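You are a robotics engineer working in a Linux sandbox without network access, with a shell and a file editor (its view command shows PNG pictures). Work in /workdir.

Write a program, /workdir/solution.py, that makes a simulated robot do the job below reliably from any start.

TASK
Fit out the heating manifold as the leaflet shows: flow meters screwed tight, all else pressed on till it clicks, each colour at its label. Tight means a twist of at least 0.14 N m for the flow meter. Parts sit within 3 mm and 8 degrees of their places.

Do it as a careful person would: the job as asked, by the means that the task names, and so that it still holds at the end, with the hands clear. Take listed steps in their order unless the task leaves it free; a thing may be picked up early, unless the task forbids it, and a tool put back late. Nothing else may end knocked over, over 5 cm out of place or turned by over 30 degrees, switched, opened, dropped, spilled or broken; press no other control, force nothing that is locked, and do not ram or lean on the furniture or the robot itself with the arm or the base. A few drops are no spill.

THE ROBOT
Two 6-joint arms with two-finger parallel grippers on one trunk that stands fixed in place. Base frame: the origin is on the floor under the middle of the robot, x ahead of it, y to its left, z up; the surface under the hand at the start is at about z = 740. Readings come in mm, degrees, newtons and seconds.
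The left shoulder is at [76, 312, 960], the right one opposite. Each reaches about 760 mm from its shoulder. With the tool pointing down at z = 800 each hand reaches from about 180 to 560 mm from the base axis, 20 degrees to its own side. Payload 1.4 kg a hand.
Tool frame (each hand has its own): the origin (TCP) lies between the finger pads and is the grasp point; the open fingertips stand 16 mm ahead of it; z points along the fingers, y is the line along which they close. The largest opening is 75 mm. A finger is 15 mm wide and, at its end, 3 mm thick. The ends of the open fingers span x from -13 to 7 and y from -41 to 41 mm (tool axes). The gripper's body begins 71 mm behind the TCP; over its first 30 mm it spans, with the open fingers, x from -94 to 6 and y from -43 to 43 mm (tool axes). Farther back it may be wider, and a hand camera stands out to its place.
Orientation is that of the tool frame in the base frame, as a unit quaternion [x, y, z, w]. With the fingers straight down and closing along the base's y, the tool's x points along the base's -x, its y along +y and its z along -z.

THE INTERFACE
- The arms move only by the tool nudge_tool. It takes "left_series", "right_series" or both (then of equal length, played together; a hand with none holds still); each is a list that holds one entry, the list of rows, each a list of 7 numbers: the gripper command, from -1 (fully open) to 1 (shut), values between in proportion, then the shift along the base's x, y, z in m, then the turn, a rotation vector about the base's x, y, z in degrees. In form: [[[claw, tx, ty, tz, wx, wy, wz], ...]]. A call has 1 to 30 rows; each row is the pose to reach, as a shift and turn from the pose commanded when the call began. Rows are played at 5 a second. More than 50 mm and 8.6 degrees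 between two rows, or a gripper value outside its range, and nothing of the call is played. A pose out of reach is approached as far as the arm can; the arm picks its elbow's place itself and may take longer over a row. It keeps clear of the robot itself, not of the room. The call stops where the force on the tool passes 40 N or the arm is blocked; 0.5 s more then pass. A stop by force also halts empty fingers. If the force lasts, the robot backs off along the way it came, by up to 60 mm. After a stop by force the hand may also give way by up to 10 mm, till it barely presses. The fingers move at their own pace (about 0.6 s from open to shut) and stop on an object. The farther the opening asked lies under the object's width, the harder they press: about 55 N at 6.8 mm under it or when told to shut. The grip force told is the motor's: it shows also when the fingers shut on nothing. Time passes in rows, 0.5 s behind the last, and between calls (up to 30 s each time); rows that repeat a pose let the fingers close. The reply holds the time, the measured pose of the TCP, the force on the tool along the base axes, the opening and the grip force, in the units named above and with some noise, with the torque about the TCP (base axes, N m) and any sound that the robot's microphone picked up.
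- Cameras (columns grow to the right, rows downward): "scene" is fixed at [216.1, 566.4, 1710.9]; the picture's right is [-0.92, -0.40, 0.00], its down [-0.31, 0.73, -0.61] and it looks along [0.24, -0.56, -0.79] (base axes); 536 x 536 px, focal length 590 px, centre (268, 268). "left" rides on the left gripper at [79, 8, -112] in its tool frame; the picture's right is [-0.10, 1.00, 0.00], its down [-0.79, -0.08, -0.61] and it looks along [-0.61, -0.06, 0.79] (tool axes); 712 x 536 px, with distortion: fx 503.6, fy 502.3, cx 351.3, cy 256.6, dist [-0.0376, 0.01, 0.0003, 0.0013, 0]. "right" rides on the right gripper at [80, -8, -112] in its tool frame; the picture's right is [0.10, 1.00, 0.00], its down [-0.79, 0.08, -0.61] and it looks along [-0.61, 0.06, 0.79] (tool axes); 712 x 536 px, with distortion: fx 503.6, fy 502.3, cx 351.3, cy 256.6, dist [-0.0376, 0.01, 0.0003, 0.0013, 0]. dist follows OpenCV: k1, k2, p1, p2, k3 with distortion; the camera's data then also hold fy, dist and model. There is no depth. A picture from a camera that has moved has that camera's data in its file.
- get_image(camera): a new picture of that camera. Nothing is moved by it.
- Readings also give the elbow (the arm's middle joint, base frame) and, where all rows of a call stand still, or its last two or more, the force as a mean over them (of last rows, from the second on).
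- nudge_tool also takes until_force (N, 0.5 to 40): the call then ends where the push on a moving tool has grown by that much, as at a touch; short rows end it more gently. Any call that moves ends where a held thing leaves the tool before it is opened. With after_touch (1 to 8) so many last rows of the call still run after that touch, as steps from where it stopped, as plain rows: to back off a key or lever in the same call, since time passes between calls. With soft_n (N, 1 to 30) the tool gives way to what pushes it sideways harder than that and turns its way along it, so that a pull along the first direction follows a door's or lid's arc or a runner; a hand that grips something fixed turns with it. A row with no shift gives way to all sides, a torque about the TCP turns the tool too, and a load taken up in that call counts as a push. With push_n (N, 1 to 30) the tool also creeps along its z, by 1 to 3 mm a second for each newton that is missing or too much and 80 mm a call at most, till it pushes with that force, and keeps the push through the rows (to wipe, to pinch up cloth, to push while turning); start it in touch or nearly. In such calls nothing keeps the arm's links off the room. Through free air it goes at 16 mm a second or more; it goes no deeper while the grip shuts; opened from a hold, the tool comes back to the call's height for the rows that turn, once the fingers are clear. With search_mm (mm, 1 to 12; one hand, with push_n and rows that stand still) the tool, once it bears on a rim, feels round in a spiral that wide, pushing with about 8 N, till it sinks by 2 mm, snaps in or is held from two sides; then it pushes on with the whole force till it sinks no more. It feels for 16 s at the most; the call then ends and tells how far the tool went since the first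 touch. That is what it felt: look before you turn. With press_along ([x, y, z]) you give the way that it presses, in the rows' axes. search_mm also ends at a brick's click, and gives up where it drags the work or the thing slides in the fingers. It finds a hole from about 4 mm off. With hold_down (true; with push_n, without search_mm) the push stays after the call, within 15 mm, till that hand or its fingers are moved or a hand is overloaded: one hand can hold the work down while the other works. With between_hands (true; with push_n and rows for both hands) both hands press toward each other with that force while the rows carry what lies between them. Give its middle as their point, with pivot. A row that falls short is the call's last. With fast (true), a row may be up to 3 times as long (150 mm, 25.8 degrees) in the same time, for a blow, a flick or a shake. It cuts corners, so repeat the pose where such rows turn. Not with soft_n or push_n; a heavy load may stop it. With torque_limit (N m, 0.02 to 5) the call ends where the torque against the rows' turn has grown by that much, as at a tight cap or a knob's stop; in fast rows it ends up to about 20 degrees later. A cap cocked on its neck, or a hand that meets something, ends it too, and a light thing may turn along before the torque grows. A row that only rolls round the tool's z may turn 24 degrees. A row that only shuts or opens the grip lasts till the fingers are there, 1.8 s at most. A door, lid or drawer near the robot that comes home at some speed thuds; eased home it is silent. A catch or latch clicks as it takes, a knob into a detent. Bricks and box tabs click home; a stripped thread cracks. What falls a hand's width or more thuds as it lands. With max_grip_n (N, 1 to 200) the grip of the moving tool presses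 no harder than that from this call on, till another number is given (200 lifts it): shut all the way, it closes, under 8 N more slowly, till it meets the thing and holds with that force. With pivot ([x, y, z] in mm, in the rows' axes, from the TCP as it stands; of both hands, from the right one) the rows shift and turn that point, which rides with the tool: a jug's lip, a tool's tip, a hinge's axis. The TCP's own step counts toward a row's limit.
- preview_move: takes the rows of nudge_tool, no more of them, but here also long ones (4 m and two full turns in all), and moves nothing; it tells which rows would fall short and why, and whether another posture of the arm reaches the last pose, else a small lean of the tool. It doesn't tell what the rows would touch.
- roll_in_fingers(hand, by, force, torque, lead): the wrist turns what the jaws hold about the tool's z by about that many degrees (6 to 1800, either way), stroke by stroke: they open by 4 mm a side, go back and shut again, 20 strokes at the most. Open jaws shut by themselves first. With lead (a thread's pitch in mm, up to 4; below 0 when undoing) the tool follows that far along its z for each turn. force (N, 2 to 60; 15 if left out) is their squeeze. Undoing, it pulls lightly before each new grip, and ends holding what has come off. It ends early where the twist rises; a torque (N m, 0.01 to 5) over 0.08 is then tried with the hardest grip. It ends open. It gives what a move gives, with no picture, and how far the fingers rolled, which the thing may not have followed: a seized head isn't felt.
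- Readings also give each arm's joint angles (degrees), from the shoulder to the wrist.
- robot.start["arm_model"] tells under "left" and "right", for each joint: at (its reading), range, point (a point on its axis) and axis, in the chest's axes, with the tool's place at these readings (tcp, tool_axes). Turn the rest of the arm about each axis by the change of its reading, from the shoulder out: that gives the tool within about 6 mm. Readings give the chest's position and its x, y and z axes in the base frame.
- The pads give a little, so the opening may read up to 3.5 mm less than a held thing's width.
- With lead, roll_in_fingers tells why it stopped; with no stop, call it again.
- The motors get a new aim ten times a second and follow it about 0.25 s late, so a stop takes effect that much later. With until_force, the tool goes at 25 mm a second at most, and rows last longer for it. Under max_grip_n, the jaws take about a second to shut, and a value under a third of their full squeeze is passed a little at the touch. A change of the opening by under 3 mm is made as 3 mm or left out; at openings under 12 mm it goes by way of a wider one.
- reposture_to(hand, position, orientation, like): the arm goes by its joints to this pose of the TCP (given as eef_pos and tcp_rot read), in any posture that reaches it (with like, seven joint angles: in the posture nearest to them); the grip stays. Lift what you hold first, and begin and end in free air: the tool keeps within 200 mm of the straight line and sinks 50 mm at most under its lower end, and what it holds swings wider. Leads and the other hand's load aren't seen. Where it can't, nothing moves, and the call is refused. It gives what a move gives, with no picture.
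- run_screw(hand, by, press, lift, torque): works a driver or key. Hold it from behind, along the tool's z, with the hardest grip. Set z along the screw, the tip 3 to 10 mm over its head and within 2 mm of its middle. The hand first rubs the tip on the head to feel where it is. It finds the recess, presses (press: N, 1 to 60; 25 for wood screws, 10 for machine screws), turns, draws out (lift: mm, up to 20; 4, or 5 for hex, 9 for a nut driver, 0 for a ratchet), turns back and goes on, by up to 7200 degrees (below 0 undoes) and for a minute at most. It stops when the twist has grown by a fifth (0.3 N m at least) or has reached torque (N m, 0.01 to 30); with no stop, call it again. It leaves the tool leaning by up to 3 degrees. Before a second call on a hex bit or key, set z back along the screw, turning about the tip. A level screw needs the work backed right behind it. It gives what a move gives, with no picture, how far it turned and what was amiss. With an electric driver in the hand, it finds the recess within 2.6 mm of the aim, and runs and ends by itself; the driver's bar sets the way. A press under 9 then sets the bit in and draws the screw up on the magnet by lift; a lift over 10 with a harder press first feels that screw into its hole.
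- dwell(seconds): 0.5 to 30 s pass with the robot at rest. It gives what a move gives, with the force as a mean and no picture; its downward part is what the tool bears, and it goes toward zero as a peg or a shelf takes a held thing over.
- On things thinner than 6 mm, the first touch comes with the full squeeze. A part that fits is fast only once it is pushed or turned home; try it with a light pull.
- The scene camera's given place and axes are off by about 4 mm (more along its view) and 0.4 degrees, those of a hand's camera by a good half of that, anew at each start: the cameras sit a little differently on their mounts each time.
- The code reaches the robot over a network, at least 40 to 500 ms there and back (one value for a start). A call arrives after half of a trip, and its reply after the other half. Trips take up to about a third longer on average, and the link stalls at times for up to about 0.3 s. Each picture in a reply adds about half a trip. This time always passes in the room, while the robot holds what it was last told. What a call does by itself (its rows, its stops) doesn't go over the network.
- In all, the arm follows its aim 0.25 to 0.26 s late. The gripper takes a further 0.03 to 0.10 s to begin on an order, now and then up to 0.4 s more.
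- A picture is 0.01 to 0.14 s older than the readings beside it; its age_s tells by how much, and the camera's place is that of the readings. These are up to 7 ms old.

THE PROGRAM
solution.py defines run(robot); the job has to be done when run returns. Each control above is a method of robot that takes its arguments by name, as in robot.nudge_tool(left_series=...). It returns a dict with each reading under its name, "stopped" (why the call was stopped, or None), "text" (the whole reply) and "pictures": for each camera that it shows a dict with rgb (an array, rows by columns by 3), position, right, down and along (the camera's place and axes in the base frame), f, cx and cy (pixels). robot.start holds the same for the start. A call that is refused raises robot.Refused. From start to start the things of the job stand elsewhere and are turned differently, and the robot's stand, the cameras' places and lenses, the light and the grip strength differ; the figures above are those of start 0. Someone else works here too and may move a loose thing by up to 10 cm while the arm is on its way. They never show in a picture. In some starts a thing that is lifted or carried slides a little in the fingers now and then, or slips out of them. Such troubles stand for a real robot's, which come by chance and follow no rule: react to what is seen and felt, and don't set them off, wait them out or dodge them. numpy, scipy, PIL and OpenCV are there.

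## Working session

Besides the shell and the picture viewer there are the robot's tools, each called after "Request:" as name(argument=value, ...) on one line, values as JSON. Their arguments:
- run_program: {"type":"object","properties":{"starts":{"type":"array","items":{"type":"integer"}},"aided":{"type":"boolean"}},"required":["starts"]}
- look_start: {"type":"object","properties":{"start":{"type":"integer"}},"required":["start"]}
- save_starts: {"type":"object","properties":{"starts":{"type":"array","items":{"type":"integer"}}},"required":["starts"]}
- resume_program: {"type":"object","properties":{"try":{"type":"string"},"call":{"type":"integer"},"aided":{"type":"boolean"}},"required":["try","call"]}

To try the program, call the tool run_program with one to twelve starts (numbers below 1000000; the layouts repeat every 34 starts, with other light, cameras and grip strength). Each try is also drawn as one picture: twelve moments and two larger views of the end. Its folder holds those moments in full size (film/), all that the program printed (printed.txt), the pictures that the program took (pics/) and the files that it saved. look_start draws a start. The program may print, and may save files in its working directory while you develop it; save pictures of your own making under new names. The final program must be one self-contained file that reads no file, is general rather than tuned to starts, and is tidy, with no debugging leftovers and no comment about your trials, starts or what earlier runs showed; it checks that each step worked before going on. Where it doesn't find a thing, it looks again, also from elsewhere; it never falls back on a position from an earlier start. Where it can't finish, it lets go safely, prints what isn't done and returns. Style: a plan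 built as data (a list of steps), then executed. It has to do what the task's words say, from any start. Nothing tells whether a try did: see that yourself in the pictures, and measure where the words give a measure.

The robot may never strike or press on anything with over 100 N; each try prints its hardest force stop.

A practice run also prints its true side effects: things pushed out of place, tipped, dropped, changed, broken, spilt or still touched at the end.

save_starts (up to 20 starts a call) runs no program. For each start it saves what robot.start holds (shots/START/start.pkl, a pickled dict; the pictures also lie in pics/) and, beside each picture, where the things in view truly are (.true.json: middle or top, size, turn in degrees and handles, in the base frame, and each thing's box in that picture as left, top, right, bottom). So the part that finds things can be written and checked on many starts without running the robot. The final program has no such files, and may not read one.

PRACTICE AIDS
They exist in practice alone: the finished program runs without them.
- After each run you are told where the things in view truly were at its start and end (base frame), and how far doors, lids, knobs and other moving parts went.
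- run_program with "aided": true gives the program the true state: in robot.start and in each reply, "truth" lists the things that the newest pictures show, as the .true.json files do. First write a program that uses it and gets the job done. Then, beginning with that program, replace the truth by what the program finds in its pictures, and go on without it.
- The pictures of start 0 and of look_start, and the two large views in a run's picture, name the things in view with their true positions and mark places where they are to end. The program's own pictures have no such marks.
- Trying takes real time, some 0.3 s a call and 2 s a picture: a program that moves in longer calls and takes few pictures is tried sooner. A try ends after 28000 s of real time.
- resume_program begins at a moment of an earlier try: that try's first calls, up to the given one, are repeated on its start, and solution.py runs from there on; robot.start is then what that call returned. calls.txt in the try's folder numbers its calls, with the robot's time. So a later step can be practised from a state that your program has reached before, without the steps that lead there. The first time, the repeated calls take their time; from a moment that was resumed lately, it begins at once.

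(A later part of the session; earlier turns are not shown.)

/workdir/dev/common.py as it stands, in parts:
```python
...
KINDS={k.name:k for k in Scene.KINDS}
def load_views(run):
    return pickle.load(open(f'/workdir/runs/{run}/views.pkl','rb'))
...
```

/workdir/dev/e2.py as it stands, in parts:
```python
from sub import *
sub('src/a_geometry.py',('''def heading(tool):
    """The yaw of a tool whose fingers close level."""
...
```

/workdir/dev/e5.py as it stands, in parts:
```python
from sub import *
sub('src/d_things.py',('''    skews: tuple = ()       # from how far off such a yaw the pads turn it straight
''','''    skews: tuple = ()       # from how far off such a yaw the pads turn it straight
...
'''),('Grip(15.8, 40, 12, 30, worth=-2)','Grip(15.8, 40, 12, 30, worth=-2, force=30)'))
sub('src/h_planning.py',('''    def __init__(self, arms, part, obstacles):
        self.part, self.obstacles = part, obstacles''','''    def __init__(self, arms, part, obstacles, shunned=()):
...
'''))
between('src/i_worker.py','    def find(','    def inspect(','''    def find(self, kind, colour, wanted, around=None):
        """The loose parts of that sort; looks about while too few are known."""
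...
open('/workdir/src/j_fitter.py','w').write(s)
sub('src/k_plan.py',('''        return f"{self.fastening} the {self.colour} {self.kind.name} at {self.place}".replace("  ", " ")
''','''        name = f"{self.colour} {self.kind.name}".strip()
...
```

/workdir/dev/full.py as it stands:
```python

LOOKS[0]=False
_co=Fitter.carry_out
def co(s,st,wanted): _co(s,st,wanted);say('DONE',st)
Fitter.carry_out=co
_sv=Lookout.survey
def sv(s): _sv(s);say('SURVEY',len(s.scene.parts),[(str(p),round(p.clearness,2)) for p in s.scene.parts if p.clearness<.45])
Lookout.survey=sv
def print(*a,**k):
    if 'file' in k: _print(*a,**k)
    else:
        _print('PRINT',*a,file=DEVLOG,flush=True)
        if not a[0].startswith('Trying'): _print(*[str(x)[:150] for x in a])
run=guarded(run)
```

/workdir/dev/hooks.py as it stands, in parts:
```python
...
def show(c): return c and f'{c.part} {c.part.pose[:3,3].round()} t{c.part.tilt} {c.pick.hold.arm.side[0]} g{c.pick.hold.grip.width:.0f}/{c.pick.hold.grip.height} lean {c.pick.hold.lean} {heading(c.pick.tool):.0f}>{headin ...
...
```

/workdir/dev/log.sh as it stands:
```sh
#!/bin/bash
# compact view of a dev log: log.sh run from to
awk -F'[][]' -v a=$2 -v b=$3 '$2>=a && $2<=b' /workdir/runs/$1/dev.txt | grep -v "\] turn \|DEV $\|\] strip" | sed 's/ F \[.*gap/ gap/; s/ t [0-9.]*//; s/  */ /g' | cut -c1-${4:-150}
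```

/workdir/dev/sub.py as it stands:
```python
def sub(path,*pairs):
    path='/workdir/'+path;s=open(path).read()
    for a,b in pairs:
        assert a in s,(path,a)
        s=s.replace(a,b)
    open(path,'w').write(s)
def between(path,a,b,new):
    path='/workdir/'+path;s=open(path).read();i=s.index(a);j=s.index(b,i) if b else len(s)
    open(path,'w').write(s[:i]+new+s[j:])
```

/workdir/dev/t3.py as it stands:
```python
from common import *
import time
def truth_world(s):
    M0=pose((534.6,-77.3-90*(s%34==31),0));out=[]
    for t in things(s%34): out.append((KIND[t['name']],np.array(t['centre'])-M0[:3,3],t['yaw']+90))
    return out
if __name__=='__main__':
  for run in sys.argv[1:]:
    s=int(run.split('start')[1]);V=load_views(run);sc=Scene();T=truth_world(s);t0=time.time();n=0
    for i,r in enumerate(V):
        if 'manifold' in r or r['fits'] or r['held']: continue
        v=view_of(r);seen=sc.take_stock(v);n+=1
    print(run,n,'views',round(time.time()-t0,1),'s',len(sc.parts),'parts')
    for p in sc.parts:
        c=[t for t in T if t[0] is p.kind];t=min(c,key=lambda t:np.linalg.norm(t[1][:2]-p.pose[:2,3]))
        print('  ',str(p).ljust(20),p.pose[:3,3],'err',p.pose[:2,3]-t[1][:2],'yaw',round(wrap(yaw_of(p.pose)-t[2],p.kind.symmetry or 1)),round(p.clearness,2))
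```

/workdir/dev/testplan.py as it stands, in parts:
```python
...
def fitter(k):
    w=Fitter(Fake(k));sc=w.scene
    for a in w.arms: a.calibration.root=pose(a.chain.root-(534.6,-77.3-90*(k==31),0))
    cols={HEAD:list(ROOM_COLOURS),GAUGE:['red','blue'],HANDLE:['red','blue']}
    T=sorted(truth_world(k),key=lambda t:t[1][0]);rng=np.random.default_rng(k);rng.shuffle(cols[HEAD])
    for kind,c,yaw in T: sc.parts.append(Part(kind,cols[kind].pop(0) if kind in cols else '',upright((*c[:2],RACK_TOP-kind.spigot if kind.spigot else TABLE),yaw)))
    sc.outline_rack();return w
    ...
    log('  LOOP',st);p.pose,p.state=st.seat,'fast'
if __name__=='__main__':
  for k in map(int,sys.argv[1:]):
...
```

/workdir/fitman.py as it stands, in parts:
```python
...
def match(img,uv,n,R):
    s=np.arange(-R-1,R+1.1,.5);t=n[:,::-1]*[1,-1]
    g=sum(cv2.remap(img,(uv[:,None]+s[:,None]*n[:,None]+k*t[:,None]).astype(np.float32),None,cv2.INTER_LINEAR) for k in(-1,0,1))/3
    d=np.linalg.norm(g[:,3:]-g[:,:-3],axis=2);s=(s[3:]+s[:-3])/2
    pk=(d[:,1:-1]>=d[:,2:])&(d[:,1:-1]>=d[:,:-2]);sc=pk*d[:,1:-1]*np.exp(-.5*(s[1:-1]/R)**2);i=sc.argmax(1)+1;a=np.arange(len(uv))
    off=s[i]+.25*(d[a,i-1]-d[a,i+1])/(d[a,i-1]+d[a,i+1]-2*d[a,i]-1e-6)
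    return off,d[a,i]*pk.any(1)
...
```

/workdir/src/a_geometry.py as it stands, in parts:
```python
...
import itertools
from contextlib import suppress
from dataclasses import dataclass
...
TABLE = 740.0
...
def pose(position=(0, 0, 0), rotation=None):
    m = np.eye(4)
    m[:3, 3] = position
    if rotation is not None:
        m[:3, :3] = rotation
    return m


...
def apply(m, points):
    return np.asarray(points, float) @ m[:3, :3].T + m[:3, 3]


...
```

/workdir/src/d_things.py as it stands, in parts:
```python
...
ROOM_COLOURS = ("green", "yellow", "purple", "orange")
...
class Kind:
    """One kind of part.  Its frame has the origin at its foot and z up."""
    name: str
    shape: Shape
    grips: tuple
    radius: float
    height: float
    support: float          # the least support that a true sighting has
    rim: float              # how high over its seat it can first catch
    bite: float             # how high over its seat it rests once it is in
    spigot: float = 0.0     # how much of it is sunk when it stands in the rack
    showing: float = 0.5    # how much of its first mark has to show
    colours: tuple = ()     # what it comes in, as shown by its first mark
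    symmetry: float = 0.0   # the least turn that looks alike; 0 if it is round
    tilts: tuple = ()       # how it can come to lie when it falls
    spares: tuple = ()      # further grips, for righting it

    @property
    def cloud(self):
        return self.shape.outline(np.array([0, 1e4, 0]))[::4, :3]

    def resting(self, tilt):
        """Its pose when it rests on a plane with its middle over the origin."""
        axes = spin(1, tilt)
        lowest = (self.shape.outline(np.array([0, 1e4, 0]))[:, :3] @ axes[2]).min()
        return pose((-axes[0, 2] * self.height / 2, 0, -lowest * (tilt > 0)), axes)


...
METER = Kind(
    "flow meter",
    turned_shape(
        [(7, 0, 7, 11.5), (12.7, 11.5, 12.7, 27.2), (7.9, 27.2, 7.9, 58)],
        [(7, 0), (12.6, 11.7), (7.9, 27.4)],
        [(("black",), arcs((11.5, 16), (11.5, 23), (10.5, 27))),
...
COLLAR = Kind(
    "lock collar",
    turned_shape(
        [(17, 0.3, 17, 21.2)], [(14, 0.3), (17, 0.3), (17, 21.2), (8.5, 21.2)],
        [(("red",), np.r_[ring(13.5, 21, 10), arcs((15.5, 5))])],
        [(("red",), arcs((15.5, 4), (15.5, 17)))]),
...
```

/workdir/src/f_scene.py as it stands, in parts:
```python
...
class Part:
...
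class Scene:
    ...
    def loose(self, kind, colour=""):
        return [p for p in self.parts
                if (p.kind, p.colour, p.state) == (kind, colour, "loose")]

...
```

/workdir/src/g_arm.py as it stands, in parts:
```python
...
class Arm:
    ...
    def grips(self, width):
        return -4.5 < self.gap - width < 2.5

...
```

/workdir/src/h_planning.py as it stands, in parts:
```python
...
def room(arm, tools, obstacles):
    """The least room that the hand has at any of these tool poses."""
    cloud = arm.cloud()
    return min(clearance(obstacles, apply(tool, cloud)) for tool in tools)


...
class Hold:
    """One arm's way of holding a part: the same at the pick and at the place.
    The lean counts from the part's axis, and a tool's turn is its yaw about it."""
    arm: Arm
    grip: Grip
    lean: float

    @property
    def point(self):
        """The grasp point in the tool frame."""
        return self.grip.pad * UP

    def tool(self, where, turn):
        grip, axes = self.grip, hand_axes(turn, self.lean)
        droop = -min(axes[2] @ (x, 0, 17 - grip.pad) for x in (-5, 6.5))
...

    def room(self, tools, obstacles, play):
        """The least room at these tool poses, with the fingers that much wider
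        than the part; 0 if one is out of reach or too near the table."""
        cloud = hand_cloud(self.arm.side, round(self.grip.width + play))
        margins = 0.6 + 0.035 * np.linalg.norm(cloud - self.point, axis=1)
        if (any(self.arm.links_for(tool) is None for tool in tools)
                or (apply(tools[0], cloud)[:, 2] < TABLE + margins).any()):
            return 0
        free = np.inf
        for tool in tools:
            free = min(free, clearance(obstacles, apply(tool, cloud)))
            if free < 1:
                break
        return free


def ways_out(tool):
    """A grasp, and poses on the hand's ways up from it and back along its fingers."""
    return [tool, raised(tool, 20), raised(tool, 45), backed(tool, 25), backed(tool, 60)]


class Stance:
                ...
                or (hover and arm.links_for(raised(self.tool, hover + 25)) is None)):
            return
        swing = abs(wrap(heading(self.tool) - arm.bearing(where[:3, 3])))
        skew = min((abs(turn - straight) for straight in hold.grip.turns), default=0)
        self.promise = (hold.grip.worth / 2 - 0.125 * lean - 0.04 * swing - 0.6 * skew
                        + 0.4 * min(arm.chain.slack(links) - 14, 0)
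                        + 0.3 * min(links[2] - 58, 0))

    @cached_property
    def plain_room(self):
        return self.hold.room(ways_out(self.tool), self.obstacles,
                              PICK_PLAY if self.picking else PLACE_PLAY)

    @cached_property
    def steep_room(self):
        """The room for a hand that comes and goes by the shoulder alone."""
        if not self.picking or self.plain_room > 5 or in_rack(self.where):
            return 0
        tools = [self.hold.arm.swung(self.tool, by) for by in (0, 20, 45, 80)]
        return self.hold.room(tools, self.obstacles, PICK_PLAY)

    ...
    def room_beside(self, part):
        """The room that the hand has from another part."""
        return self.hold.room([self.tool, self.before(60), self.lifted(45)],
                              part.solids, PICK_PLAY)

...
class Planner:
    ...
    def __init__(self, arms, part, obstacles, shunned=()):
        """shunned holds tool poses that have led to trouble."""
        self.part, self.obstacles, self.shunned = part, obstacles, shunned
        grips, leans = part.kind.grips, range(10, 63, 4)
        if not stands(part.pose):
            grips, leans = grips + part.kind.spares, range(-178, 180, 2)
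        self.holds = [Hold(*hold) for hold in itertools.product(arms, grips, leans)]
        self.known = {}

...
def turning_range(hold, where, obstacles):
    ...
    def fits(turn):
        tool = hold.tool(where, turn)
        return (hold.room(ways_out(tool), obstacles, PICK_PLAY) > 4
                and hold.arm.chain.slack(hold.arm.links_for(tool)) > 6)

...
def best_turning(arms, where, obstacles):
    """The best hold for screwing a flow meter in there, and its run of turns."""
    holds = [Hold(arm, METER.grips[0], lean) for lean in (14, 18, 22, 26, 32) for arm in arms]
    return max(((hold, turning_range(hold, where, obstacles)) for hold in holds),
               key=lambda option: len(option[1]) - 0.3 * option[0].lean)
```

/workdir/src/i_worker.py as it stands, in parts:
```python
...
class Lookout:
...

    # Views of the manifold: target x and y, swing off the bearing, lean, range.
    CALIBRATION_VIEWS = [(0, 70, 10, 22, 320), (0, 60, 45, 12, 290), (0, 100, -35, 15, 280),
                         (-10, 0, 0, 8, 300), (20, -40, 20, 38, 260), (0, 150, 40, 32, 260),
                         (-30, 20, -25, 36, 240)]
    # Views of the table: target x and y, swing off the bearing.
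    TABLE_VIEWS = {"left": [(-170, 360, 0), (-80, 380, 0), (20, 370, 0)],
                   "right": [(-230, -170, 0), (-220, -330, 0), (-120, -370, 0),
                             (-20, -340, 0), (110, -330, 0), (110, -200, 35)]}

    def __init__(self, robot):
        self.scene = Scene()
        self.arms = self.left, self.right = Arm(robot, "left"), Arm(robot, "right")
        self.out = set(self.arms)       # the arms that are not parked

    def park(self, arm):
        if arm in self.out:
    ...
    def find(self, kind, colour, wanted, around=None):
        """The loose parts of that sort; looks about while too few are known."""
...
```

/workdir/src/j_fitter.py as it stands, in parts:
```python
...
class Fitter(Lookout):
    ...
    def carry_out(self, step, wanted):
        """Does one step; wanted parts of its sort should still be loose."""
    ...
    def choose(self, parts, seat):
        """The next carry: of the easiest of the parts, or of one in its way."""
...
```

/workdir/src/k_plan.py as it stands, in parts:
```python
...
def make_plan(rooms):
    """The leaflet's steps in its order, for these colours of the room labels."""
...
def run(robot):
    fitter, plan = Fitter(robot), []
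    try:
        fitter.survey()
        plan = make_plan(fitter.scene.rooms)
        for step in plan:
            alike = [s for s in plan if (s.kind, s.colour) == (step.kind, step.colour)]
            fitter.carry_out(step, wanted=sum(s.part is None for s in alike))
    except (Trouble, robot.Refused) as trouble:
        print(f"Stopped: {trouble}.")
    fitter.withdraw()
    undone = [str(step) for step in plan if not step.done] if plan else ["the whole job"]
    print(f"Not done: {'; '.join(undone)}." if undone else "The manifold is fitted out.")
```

```bash
cd /workdir; for s in 47 48 56 34; do echo == $s; grep -h "SURVEY\|TROUBLE\|CARRY.*collar\|>>.*reach\|real time" runs/024_start$s/dev.txt | cut -c1-200 | sed 's/press on the lock collar at//' | head -12; done
```

```text
== 47
[48] SURVEY 18 [('flow meter', np.float64(0.43)), ('air vent', np.float64(0.45)), ('air vent', np.float64(0.29))]
[424] CARRY  circuit 1 lock collar [-202.0 -136.0  741.0] t0 r g33/13 lean 22 15>45 w -6.0 to [-50.0  82.5] t0
[449] CARRY  circuit 2 lock collar [  22.0 -231.0  739.0] t0 r g33/13 lean 18 -8>53 w -7.4 to [-50.0  27.5] t0
[473] CARRY  circuit 3 lock collar [ -75.0 -221.0  741.0] t0 r g33/13 lean 10 -60>-0 w -6.6 to [-50.0 -27.5] t0
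[496] TROUBLE  circuit 4 no hand can get at the part
[496] TROUBLE  circuit 4 no hand can get at the part
[496] TROUBLE  circuit 4 no hand can get at the part
[496] TROUBLE  circuit 4 no hand can get at the part
[496] TROUBLE  circuit 4 no hand can get at the part
[496] TROUBLE  circuit 4 no hand can get at the part
[496] TROUBLE  circuit 4 no hand can get at the part
[496] TROUBLE  circuit 4 no hand can get at the part
== 48
[48] SURVEY 17 []
[444] CARRY  circuit 1 lock collar [-167.0 -189.0  740.0] t0 r g33/13 lean 22 7>45 w -5.9 to [-50.0  82.5] t0
[465] CARRY  circuit 2 lock collar [ -10.0 -234.0  740.0] t0 r g33/13 lean 18 -0>53 w -5.5 to [-50.0  27.5] t0
[490] CARRY  circuit 3 lock collar [ -72.0 -252.0  740.0] t0 r g33/13 lean 10 -8>-0 w -4.3 to [-50.0 -27.5] t0
[515] TROUBLE  circuit 4 no hand can get at the part
[515] TROUBLE  circuit 4 no hand can get at the part
[515] TROUBLE  circuit 4 no hand can get at the part
[515] TROUBLE  circuit 4 no hand can get at the part
[515] TROUBLE  circuit 4 no hand can get at the part
[515] TROUBLE  circuit 4 no hand can get at the part
[515] TROUBLE  circuit 4 no hand can get at the part
[515] TROUBLE  circuit 4 no hand can get at the part
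== 56
[48] SURVEY 18 [('green valve head', np.float64(0.42)), ('blue wing handle', np.float64(0.43))]
[462] CARRY  circuit 1 lock collar [ -85.0 -225.0  740.0] t0 r g33/13 lean 22 -0>45 w -5.8 to [-50.0  82.5] t0
[489] CARRY  circuit 2 lock collar [-148.0 -125.0  739.0] t0 r g33/13 lean 14 15>60 w -4.7 to [-50.0  27.5] t0
[512] CARRY  circuit 3 lock collar [  20.0 -223.0  739.0] t0 r g33/13 lean 10 -67>68 w -6.9 to [-50.0 -27.5] t0
[537] TROUBLE  circuit 4 no hand can get at the part
[537] TROUBLE  circuit 4 no hand can get at the part
[537] TROUBLE  circuit 4 no hand can get at the part
[537] TROUBLE  circuit 4 no hand can get at the part
[537] TROUBLE  circuit 4 no hand can get at the part
[537] TROUBLE  circuit 4 no hand can get at the part
[537] TROUBLE  circuit 4 no hand can get at the part
[537] TROUBLE  circuit 4 no hand can get at the part
== 34
[48] SURVEY 18 [('air vent', np.float64(0.44))]
[452] CARRY  circuit 1 lock collar [-111.0 -254.0  740.0] t0 r g33/13 lean 22 -8>45 w -6.2 to [-50.0  82.5] t0
[474] CARRY  circuit 2 lock collar [   3.0 -229.0  740.0] t0 r g33/13 lean 18 -15>53 w -6.0 to [-50.0  27.5] t0
[498] CARRY  circuit 3 lock collar [ 148.0 -153.0  739.0] t0 r g33/13 lean 38 15>7 steep w -16.2 to [-50.0 -27.5] t0
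[523] TROUBLE  circuit 4 no hand can get at the part
[523] TROUBLE  circuit 4 no hand can get at the part
[523] TROUBLE  circuit 4 no hand can get at the part
[523] TROUBLE  circuit 4 no hand can get at the part
[523] TROUBLE  circuit 4 no hand can get at the part
[523] TROUBLE  circuit 4 no hand can get at the part
[523] TROUBLE  circuit 4 no hand can get at the part
[523] TROUBLE  circuit 4 no hand can get at the part
```

```bash
cd /workdir/dev; cat > t21.py <<'E'
from testplan import *
def replay(run,idx=-1):
    k=int(run.split('start')[1])%34;w=fitter(k);r=load_views(run)[idx];w.scene.parts=[Part(KINDS[n],c,p,s) for n,c,p,s in r['parts']];return w
if __name__=='__main__':
  for s in (34,47,48,56):
    w=replay(f'024_start{s}');P=make_plan(ROOM_COLOURS);sc=w.scene
    for p in sc.parts:
        if p.state=='held': p.state='fast';p.pose=P[6].seat
    print(s,[(str(p)[:9],p.pose[:3,3].round(1)) for p in sc.parts if p.kind is COLLAR],[sum(p.kind is k for p in sc.parts) for k in sc.KINDS])
    p=sc.loose(COLLAR)[0]
    for z in (None,740):
        if z: p.pose[2,3]=z
        try: print(show(w.choose([p],P[7].seat)))
        except Trouble as e: print(e)
E
python t21.py
```

```text
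34 [('lock coll', array([-133.60, -102.50,  738.60])), ('lock coll', array([-50.00,  27.50, 813.00])), ('lock coll', array([-50.00,  82.50, 813.00])), ('lock coll', array([-50.00, -27.50, 813.00]))] [4, 4, 4, 2, 2, 2]
no hand can get at the part
lock collar [-134.00 -103.00  740.00] t0 r g33/13 lean 14 15>15 w -3.8 to [-50.00 -82.50] t0
47 [('lock coll', array([-50.00,  82.50, 813.00])), ('lock coll', array([-50.00, -27.50, 813.00])), ('lock coll', array([-50.00,  27.50, 813.00])), ('lock coll', array([157.20, -95.20, 737.30]))] [4, 4, 4, 2, 2, 2]
no hand can get at the part
lock collar [157.00 -95.00 740.00] t0 r g33/13 lean 46 45>15 steep w -20.0 to [-50.00 -82.50] t0
48 [('lock coll', array([-50.00,  82.50, 813.00])), ('lock coll', array([-50.00, -27.50, 813.00])), ('lock coll', array([-50.00,  27.50, 813.00])), ('lock coll', array([ 149.80, -101.30,  737.70]))] [4, 4, 3, 2, 2, 2]
no hand can get at the part
lock collar [ 150.00 -101.00  740.00] t0 r g33/13 lean 46 53>15 steep w -29.8 to [-50.00 -82.50] t0
56 [('lock coll', array([-50.00,  27.50, 813.00])), ('lock coll', array([-50.00,  82.50, 813.00])), ('lock coll', array([-50.00, -27.50, 813.00])), ('lock coll', array([ 140.40, -149.30,  738.40]))] [4, 4, 4, 2, 2, 2]
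no hand can get at the part
lock collar [ 140.00 -149.00  740.00] t0 r g33/13 lean 34 15>15 steep w -20.4 to [-50.00 -82.50] t0
```

```bash
cd /workdir/dev; cat > e6.py <<'E'
from sub import *
sub('src/d_things.py',('''    @property
    def cloud(self):''','''    @cached_property
    def cloud(self):'''))
sub('src/h_planning.py',('''    arm: Arm
    grip: Grip
''','''    arm: Arm
    kind: Kind
    grip: Grip
'''),
('''    def room(self, tools, obstacles, play):
        """The least room at these tool poses, with the fingers that much wider
        than the part; 0 if one is out of reach or too near the table."""
''','''    def room(self, where, tools, obstacles, play):
        """The least room at these tool poses, with the fingers that much wider
        than the part there; 0 if one is out of reach or too near the table."""
        table = min(TABLE, apply(where, self.kind.cloud)[:, 2].min())
'''),('< TABLE + margins','< table + margins'),
('self.hold.room(ways_out(self.tool), self.obstacles,','self.hold.room(self.where, ways_out(self.tool), self.obstacles,'),
('self.hold.room(tools, self.obstacles','self.hold.room(self.where, tools, self.obstacles'),
('self.hold.room([self.tool,','self.hold.room(self.where, [self.tool,'),
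('hold.room(ways_out(tool), obstacles','hold.room(where, ways_out(tool), obstacles'),
('itertools.product(arms, grips, leans)','itertools.product(arms, [part.kind], grips, leans)'),
('''[Hold(arm, METER.grips[0], lean) for lean in (14, 18, 22, 26, 32) for arm in arms]''','''[Hold(arm, METER, METER.grips[0], lean)
             for lean in (14, 18, 22, 26, 32) for arm in arms]'''))
E
python e6.py; python t21.py | grep -v "^[0-9]"; python show.py 024_start48:20,21,22 -s 0.7; python - <<'E'
from t3 import truth_world
from common import *
import collections
X=np.array([c[:2] for k in range(34) for kind,c,y in truth_world(k) if c[1]<0])
print(sorted(X[X[:,0]>185].round().tolist()))
X=np.array([c[:2] for k in range(34) for kind,c,y in truth_world(k) if c[1]>0]);print(X.min(0),X.max(0))
E
```

```text
lock collar [-134.00 -103.00  739.00] t0 r g33/13 lean 14 15>15 w -3.8 to [-50.00 -82.50] t0
lock collar [-134.00 -103.00  740.00] t0 r g33/13 lean 14 15>15 w -3.8 to [-50.00 -82.50] t0
lock collar [157.00 -95.00 737.00] t0 r g33/13 lean 46 45>15 steep w -20.0 to [-50.00 -82.50] t0
lock collar [157.00 -95.00 740.00] t0 r g33/13 lean 46 45>15 steep w -20.0 to [-50.00 -82.50] t0
lock collar [ 150.00 -101.00  738.00] t0 r g33/13 lean 46 53>15 steep w -29.8 to [-50.00 -82.50] t0
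lock collar [ 150.00 -101.00  740.00] t0 r g33/13 lean 46 53>15 steep w -29.8 to [-50.00 -82.50] t0
lock collar [ 140.00 -149.00  738.00] t0 r g33/13 lean 34 15>15 steep w -20.4 to [-50.00 -82.50] t0
lock collar [ 140.00 -149.00  740.00] t0 r g33/13 lean 34 15>15 steep w -20.4 to [-50.00 -82.50] t0
[[186.0, -306.0], [187.0, -237.0], [190.0, -308.0], [191.0, -184.0], [192.0, -327.0], [192.0, -225.0], [192.0, -208.0], [194.0, -298.0], [198.0, -317.0], [200.0, -316.0], [201.0, -184.0], [217.0, -271.0], [233.0, -247.0], [235.0, -205.0]]
[-208.60  299.30] [152.40 463.30]
```

View /workdir/tmp/a.png

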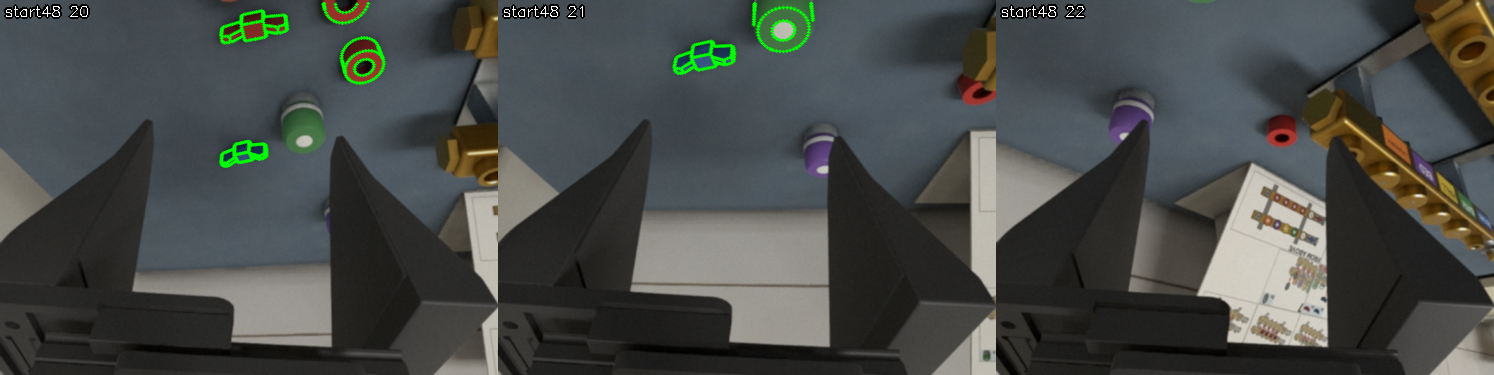

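```bash
cd /workdir/dev; cat > e7.py <<'E'
from sub import *
sub('src/i_worker.py',('(110, -330, 0), (110, -200, 35)]','(110, -330, 0), (200, -250, 0), (110, -200, 35)]'))
sub('src/a_geometry.py',('from contextlib','from collections import Counter\nfrom contextlib'))
between('src/k_plan.py','        for step in plan:','    except','''        wanted = Counter((step.kind, step.colour) for step in plan)
        for sort, count in wanted.items():
            fitter.find(*sort, count)
        for step in plan:
            fitter.carry_out(step, wanted[step.kind, step.colour])
            wanted[step.kind, step.colour] -= 1
''')
E
python e7.py; cd ..; ./mk.sh hooks.py full.py
```

```text
(no output)
```

Request:
run_program(starts=[81,82,90,54])

```text
start 81: the program ran to its end; ended at 2211 s after 884 calls; force stops 0; side effects: none; picture: runs/025_start81/film.png
truly, at the start (base frame, mm): flow meter middle [505.0, 263.0, 777.0], turned -78.0 degrees; flow meter middle [565.0, 276.0, 777.0], turned -78.0 degrees; flow meter middle [626.0, 288.0, 777.0], turned -78.0 degrees; flow meter middle [687.0, 301.0, 777.0], turned -78.0 degrees; lock collar middle [334.0, -212.0, 750.0], turned -102.0 degrees; lock collar middle [461.0, -297.0, 750.0], turned -116.0 degrees; lock collar middle [691.0, -174.0, 750.0], turned -76.0 degrees; lock collar middle [556.0, -310.0, 750.0], turned -101.0 degrees; valve head middle [574.0, -398.0, 766.0], turned -119.0 degrees; valve head middle [344.0, -342.0, 766.0], turned -115.0 degrees; valve head middle [710.0, -273.0, 766.0], turned -104.0 degrees; valve head middle [477.0, -372.0, 766.0], turned -56.0 degrees; pipe thermometer middle [492.0, 322.0, 759.0], turned -78.0 degrees; pipe thermometer middle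 [553.0, 335.0, 759.0], turned -78.0 degrees; wing handle middle [403.0, -409.0, 752.0], turned -105.0 degrees; wing handle middle [496.0, -483.0, 752.0], turned -69.0 degrees
truly, at the end (base frame, mm): flow meter middle [485.0, 5.0, 834.0], turned -103.0 degrees; flow meter middle [485.0, -50.0, 834.0], turned -122.0 degrees; flow meter middle [485.0, -105.0, 834.0], turned -137.0 degrees; flow meter middle [485.0, -160.0, 834.0], turned -103.0 degrees; lock collar middle [485.0, 5.0, 824.0], turned -72.0 degrees; lock collar middle [485.0, -105.0, 824.0], turned -55.0 degrees; lock collar middle [485.0, -160.0, 824.0], turned -114.0 degrees; lock collar middle [485.0, -50.0, 824.0], turned -41.0 degrees; valve head middle [585.0, 5.0, 864.0], turned -81.0 degrees; valve head middle [585.0, -50.0, 864.0], turned -62.0 degrees; valve head middle [585.0, -105.0, 864.0], turned -66.0 degrees; valve head middle [585.0, -160.0, 864.0], turned -4.0 degrees; pipe thermometer middle [485.0, 65.0, 816.0], turned -90.0 degrees; pipe thermometer middle [585.0, 65.0, 853.0], turned -89.0 degrees; wing handle middle [485.0, 125.0, 818.0], turned 90.0 degrees; wing handle middle [585.0, 125.0, 854.0], turned 89.0 degrees
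The manifold is fitted out.

start 82: the program ran to its end; ended at 2878 s after 1134 calls; force stops 0; side effects: none; picture: runs/025_start82/film.png
truly, at the start (base frame, mm): flow meter middle [388.0, 233.0, 777.0], turned -64.0 degrees; flow meter middle [444.0, 260.0, 777.0], turned -64.0 degrees; flow meter middle [500.0, 287.0, 777.0], turned -64.0 degrees; flow meter middle [555.0, 314.0, 777.0], turned -64.0 degrees; lock collar middle [368.0, -266.0, 750.0], turned -127.0 degrees; lock collar middle [463.0, -330.0, 750.0], turned -52.0 degrees; lock collar middle [684.0, -179.0, 750.0], turned -88.0 degrees; lock collar middle [526.0, -312.0, 750.0], turned -92.0 degrees; valve head middle [581.0, -369.0, 766.0], turned -85.0 degrees; valve head middle [317.0, -375.0, 766.0], turned -73.0 degrees; valve head middle [768.0, -324.0, 766.0], turned -105.0 degrees; valve head middle [416.0, -412.0, 766.0], turned -86.0 degrees; pipe thermometer middle [362.0, 287.0, 759.0], turned -64.0 degrees; pipe thermometer middle [418.0, 314.0, 759.0], turned -64.0 degrees; wing handle middle [478.0, -405.0, 752.0], turned -88.0 degrees; wing handle middle [634.0, -441.0, 752.0], turned -80.0 degrees
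truly, at the end (base frame, mm): flow meter middle [485.0, -50.0, 834.0], turned -94.0 degrees; flow meter middle [485.0, 5.0, 834.0], turned -93.0 degrees; flow meter middle [485.0, -160.0, 834.0], turned -101.0 degrees; flow meter middle [485.0, -105.0, 834.0], turned -131.0 degrees; lock collar middle [485.0, 5.0, 824.0], turned -90.0 degrees; lock collar middle [485.0, -105.0, 824.0], turned -44.0 degrees; lock collar middle [485.0, -160.0, 824.0], turned -133.0 degrees; lock collar middle [485.0, -50.0, 824.0], turned -40.0 degrees; valve head middle [585.0, 5.0, 864.0], turned -47.0 degrees; valve head middle [585.0, -50.0, 864.0], turned 18.0 degrees; valve head middle [585.0, -105.0, 864.0], turned -59.0 degrees; valve head middle [585.0, -160.0, 864.0], turned -27.0 degrees; pipe thermometer middle [485.0, 65.0, 817.0], turned -90.0 degrees; pipe thermometer middle [585.0, 65.0, 853.0], turned -89.0 degrees; wing handle middle [346.0, -2.0, 747.0], turned 44.0 degrees; wing handle middle [585.0, 125.0, 854.0], turned -89.0 degrees
Stopped: gave up trying to press on the red wing handle at the flow bar.
Not done: press on the red wing handle at the flow bar; press on the air vent at the return bar; press on the air vent at the flow bar.

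start 90: the program ran to its end; ended at 2267 s after 934 calls; force stops 0; side effects: none; picture: runs/025_start90/film.png
truly, at the start (base frame, mm): flow meter middle [416.0, 242.0, 777.0], turned -85.0 degrees; flow meter middle [477.0, 248.0, 777.0], turned -85.0 degrees; flow meter middle [539.0, 253.0, 777.0], turned -85.0 degrees; flow meter middle [601.0, 259.0, 777.0], turned -85.0 degrees; lock collar middle [386.0, -203.0, 750.0], turned -54.0 degrees; lock collar middle [450.0, -303.0, 750.0], turned -96.0 degrees; lock collar middle [554.0, -301.0, 750.0], turned -90.0 degrees; lock collar middle [673.0, -229.0, 750.0], turned -100.0 degrees; valve head middle [569.0, -366.0, 766.0], turned -114.0 degrees; valve head middle [428.0, -401.0, 766.0], turned -121.0 degrees; valve head middle [729.0, -375.0, 766.0], turned -69.0 degrees; valve head middle [501.0, -383.0, 766.0], turned -84.0 degrees; pipe thermometer middle [410.0, 302.0, 759.0], turned -85.0 degrees; pipe thermometer middle [472.0, 307.0, 759.0], turned -85.0 degrees; wing handle middle [520.0, -503.0, 752.0], turned -102.0 degrees; wing handle middle [646.0, -475.0, 752.0], turned -123.0 degrees
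truly, at the end (base frame, mm): flow meter middle [485.0, -50.0, 834.0], turned -122.0 degrees; flow meter middle [485.0, 5.0, 834.0], turned -113.0 degrees; flow meter middle [485.0, -105.0, 834.0], turned -130.0 degrees; flow meter middle [485.0, -160.0, 834.0], turned -107.0 degrees; lock collar middle [485.0, -50.0, 824.0], turned -9.0 degrees; lock collar middle [485.0, 5.0, 824.0], turned -51.0 degrees; lock collar middle [485.0, -105.0, 824.0], turned 38.0 degrees; lock collar middle [485.0, -160.0, 824.0], turned -92.0 degrees; valve head middle [585.0, 5.0, 864.0], turned -76.0 degrees; valve head middle [585.0, -50.0, 864.0], turned -61.0 degrees; valve head middle [585.0, -105.0, 864.0], turned -23.0 degrees; valve head middle [585.0, -160.0, 864.0], turned -32.0 degrees; pipe thermometer middle [485.0, 65.0, 817.0], turned -89.0 degrees; pipe thermometer middle [585.0, 65.0, 853.0], turned -89.0 degrees; wing handle middle [485.0, 125.0, 818.0], turned 90.0 degrees; wing handle middle [585.0, 125.0, 854.0], turned 90.0 degrees
The manifold is fitted out.

start 54: the program ran to its end; ended at 2559 s after 1004 calls; force stops 1, the hardest at 40 N; side effects: none; picture: runs/025_start54/film.png
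truly, at the start (base frame, mm): flow meter middle [360.0, 336.0, 777.0], turned -124.0 degrees; flow meter middle [412.0, 301.0, 777.0], turned -124.0 degrees; flow meter middle [463.0, 267.0, 777.0], turned -124.0 degrees; flow meter middle [515.0, 232.0, 777.0], turned -124.0 degrees; lock collar middle [356.0, -275.0, 750.0], turned -116.0 degrees; lock collar middle [495.0, -306.0, 750.0], turned -81.0 degrees; lock collar middle [549.0, -328.0, 750.0], turned -87.0 degrees; lock collar middle [667.0, -314.0, 750.0], turned -111.0 degrees; valve head middle [559.0, -388.0, 766.0], turned -92.0 degrees; valve head middle [346.0, -400.0, 766.0], turned -59.0 degrees; valve head middle [667.0, -415.0, 766.0], turned -63.0 degrees; valve head middle [456.0, -382.0, 766.0], turned -92.0 degrees; pipe thermometer middle [394.0, 386.0, 759.0], turned -124.0 degrees; pipe thermometer middle [445.0, 351.0, 759.0], turned -124.0 degrees; wing handle middle [465.0, -493.0, 752.0], turned -83.0 degrees; wing handle middle [703.0, -488.0, 752.0], turned -65.0 degrees
truly, at the end (base frame, mm): flow meter middle [485.0, -50.0, 834.0], turned 169.0 degrees; flow meter middle [485.0, 5.0, 834.0], turned -159.0 degrees; flow meter middle [485.0, -160.0, 834.0], turned -138.0 degrees; flow meter middle [485.0, -105.0, 834.0], turned -169.0 degrees; lock collar middle [485.0, 5.0, 824.0], turned -78.0 degrees; lock collar middle [485.0, -50.0, 824.0], turned -35.0 degrees; lock collar middle [485.0, -160.0, 824.0], turned -143.0 degrees; lock collar middle [485.0, -105.0, 824.0], turned -103.0 degrees; valve head middle [585.0, 5.0, 864.0], turned -55.0 degrees; valve head middle [585.0, -50.0, 864.0], turned 9.0 degrees; valve head middle [585.0, -105.0, 864.0], turned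 -9.0 degrees; valve head middle [582.0, -161.0, 866.0], turned -19.0 degrees; pipe thermometer middle [585.0, 65.0, 853.0], turned -90.0 degrees; wing handle middle [585.0, 125.0, 854.0], turned 89.0 degrees; air vent middle [485.0, -215.0, 833.0], turned -174.0 degrees; air vent middle [585.0, -215.0, 869.0], turned 160.0 degrees
The manifold is fitted out.
```

```bash
cd /workdir; cat > dev/sum.py <<'E'
import sys,re,glob
for d in sorted(sum((glob.glob(f'/workdir/runs/{a}*') for a in sys.argv[1:]),[])):
    out=[];peck=push=carry=0;tr=[];last=None;n=0
    for l in open(d+'/dev.txt'):
        m=re.match(r'\[(\d+)\] (.*)',l)
        if not m: continue
        c,t=int(m[1]),m[2]
        if t.startswith('landed'): peck+=1
        elif t.startswith('pushed'): push+=1
        elif t.startswith('CARRY'): carry+=1
        elif t.startswith('SURVEY') and t.split()[1]!='18': tr.append(f'  [{c}] {t[:40]}')
        elif t.startswith('TROUBLE'):
            t=re.sub(r'TROUBLE \w+ \w+ the (.*?) at (circuit \d|the \w+ bar)',r'\1:',t)[:110]
            if t!=last: tr.append(f'  [{c}] {t}')
            last=t
        elif '>>' in t and re.search('force|crack|thud|blocked',t) and 'left the tool' not in t: tr.append(f'  [{c}] {t.strip()[:130]}')
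        elif t.startswith('DONE'):
            k=re.search('meter|collar|head|handle|vent',t.replace('thermometer','meterG'))[0][:2];k='ga' if 'thermo' in t else k
            out.append(k+(f'(c{carry})' if carry>1 else '')+(f'(k{peck}@{c})' if peck>1 else '')+(f'(p{push})' if push>1 else ''));peck=push=carry=0
    print(d.split('/')[-1],' '.join(out));print('\n'.join(tr)) if tr else 0
E
python dev/sum.py 025
```

```text
025_start54 me me me me co co co(c2) co(p2) he he he he ga ga ha(c2)(k2@749) ha(c5)(k3@857)(p7) ve(c2) ve(k11@1002)
  [505] lock collar: the part is not where it was
  [669] >> heard: snap / stopped in row 8 (left hand): the force on the tool passed its limit at 40 N (the readings are from after the sto
  [764] red wing handle: the fingers missed the part
  [766] red wing handle: the part is not where it was
  [837] >> stopped in row 8 (left hand): the arm was blocked (hand on something outside); the commanded pose is now the measured one
  [847] >> stopped in row 9 (left hand): the arm was blocked; the commanded pose is now the measured one
  [848] >> stopped in row 8 (left hand): the arm was blocked; the commanded pose is now the measured one
  [999] >> heard: snap / stopped in row 15 (left hand): the arm was blocked; the commanded pose is now the measured one
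025_start81 me me me(k6@364) me co co co co he he he he ga ga ha(c2) ha(c2)(k2@801)(p4) ve(c2) ve(k2@882)
  [790] >> stopped in row 9 (left hand): the arm was blocked; the commanded pose is now the measured one
  [791] >> stopped in row 8 (left hand): the arm was blocked; the commanded pose is now the measured one
  [879] >> heard: snap / stopped in row 14 (left hand): the arm was blocked; the commanded pose is now the measured one
025_start82 me me me me co co co(p2) co(c2)(p2) he he he(p3) he ga ga ha(c4)(k2@755)
  [513] lock collar: the part has to be taken in another way
  [615] >> stopped in row 15 (right hand): the arm was blocked; the commanded pose is now the measured one
  [616] >> heard: snap / stopped in row 11 (right hand): the arm was blocked; the commanded pose is now the measured one
  [718] blue wing handle: the part is not where it was
  [772] red wing handle: the hand does not get down to the part
  [786] red wing handle: the fingers missed the part
  [789] red wing handle: the part is not where it was
  [804] red wing handle: the hand does not get down to the part
  [849] red wing handle: the part has to be taken in another way
  [990] red wing handle: no hand can bring the part to its place
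025_start90 me me me(k2@364) me co co co co(c3) he he he(p3) he ga ga ha(c2)(k3@808) ha(c4) ve(c2)(p2) ve
  [547] lock collar: the part is not where it was
  [569] lock collar: the hand does not get down to the part
  [669] >> stopped in row 15 (right hand): the arm was blocked; the commanded pose is now the measured one
  [670] >> heard: snap / stopped in row 10 (right hand): the arm was blocked; the commanded pose is now the measured one
  [833] red wing handle: the part has to be taken in another way
  [903] >> heard: snap / stopped in row 10 (right hand): the arm was blocked; the commanded pose is now the measured one
  [929] >> heard: snap / stopped in row 13 (left hand): the arm was blocked; the commanded pose is now the measured one
```

```bash
cd /workdir; dev/log.sh 025_start54 618 645 170 | grep -v "held\|pick "; dev/log.sh 025_start54 862 1004 150 | grep -v "held\|pick \|view "
```

```text
[618] over [ 0.9 0.1 6.1 0.2 -0.3 0.3] gap 40.6 grip 57.6
[619] landed [ 0.3 -0.3 -3.5 -0.0 0.5 0.3] gap 40.6 grip 58.2
[620] >> heard: snap
[620] pushed 25 [ 0.3 0.3 -0.2 0.3 0.0 0.2] gap 40.6 grip 57.9 None
[623] DONE press on the purple valve head at circuit 3
[623] CARRY press on the orange valve head at circuit 4 orange valve head [ -79.0 -305.0 742.0] t0 r g42/42 lean 34 -15>45 w -9.8 to [ 50.0 -82.5] t0
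[631] at [-1.4 -0.1 -1.1 -0.2 -0.3 0.0] gap 55.8 grip 0.0
[632] shut [-1.3 0.2 -1.0 -0.1 -0.4 -0.1] gap 40.2 grip 57.7
[642] over [ 1.1 0.3 5.6 0.2 -0.4 0.4] gap 40.2 grip 57.8
[643] landed [-0.1 -0.6 -3.4 -0.0 0.5 0.3] gap 40.2 grip 57.6
[644] >> heard: snap
[644] pushed 25 [ 0.0 -1.1 0.0 0.0 0.2 0.3] gap 40.2 grip 58.2 None
[869] at [-2.1 1.7 1.6 2.5 0.5 0.1] gap 46.0 grip 0.1
[870] shut [-2.2 1.5 1.5 2.4 0.5 0.1] gap 30.8 grip 57.4
[876] down [-6.3 3.2 1.3 1.2 1.3 -0.3] gap 30.8 grip 57.8
[879] CARRY press on the air vent at the return bar air vent [-191.0 73.0 740.0] t0 r g32/39 lean 26 45>15 w -7.4 to [ 50.0 -137.5] t0
[891] at [-1.0 -1.6 -2.3 -1.5 -0.6 -0.3] gap 45.2 grip 0.0
[892] shut [-0.9 -1.7 -2.3 -1.5 -0.6 -0.3] gap 31.2 grip 57.7
[902] over [ 1.1 0.1 3.6 0.5 -0.1 0.2] gap 31.2 grip 58.2
[903] landed [ 0.7 -0.0 -9.6 0.3 0.9 0.2] gap 31.2 grip 58.3
[904] >> heard: snap
[904] pushed 25 [ 1.3 -2.3 0.2 -0.2 0.1 0.0] gap 31.2 grip 57.8 None
[907] DONE press on the air vent at the return bar
[907] CARRY press on the air vent at the flow bar air vent [-37.0 395.0 747.0] t0 l g32/39 lean 62 23>-22 w -17.4 to [ -50.0 -137.5] t0
[920] at [ 0.6 -0.2 3.1 0.3 -1.7 1.0] gap 45.6 grip 0.1
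[921] shut [ 0.5 -0.1 3.1 0.3 -1.7 1.0] gap 30.8 grip 57.8
[932] over [ 2.2 -2.3 16.0 -1.1 -2.2 1.4] gap 30.4 grip 57.7
[933] landed [ 0.6 0.3 2.1 -0.0 -1.5 1.4] gap 30.4 grip 57.7
[940] over [ 1.2 0.2 1.2 -0.3 -0.8 0.2] gap 30.4 grip 57.8
[941] landed [ 0.8 -0.1 0.9 -0.3 -0.8 0.1] gap 30.4 grip 58.1
[945] over [ 1.9 -0.4 3.4 -0.7 -0.8 1.1] gap 30.4 grip 58.6
[946] landed [ 2.4 -0.7 3.7 -0.8 -0.9 1.1] gap 30.4 grip 58.4
[948] over [-1.3 1.5 -0.8 0.3 0.7 0.3] gap 30.4 grip 57.8
[949] landed [-1.5 1.7 -0.8 0.5 0.7 -0.0] gap 30.4 grip 57.9
[953] over [ 5.2 -4.4 21.8 -3.0 -3.3 0.0] gap 30.4 grip 58.3
[954] landed [ 1.6 -1.2 -0.9 -1.3 -2.2 -0.0] gap 30.4 grip 57.8
[961] over [-2.3 0.0 10.7 -0.7 -0.3 0.1] gap 30.4 grip 57.8
[962] landed [-3.2 2.4 -0.1 0.1 0.2 0.2] gap 30.4 grip 57.7
[967] over [ 1.6 0.6 8.2 0.1 -0.5 0.4] gap 30.8 grip 57.8
[968] landed [ 1.2 1.0 6.3 0.2 -0.5 0.5] gap 30.8 grip 58.2
[975] over [ 2.7 -5.8 31.3 -3.2 -1.9 -0.1] gap 30.8 grip 58.4
[976] landed [-0.5 -1.5 3.6 -1.2 -0.5 -0.1] gap 30.8 grip 58.1
[983] over [ 3.2 -1.7 10.3 -0.8 -1.5 0.4] gap 30.8 grip 58.1
[984] landed [ 2.6 -0.4 3.6 -0.2 -1.3 0.3] gap 30.8 grip 58.1
[991] over [-2.1 -1.3 -0.1 -0.3 0.6 -0.1] gap 30.8 grip 58.1
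[992] landed [-1.4 -0.9 0.2 -0.4 0.6 -0.0] gap 30.8 grip 58.0
[997] over [ 3.6 -6.8 30.4 -3.0 -2.5 -0.4] gap 30.8 grip 57.7
[998] landed [ 0.8 -1.9 -1.0 -0.7 -1.1 -0.2] gap 30.8 grip 58.0
[999] >> heard: snap / stopped in row 15 (left hand): the arm was blocked; the commanded pose is now the measured one
[999] pushed 25 [-5.9 2.3 -6.3 0.8 1.2 -0.3] gap 30.4 grip 58.0 stopped in row 15 (left hand): the arm was blocked; the commanded pose is now the meas
[1002] DONE press on the air vent at the flow bar
[1004] real time 2658.63 cpu 78.89
```

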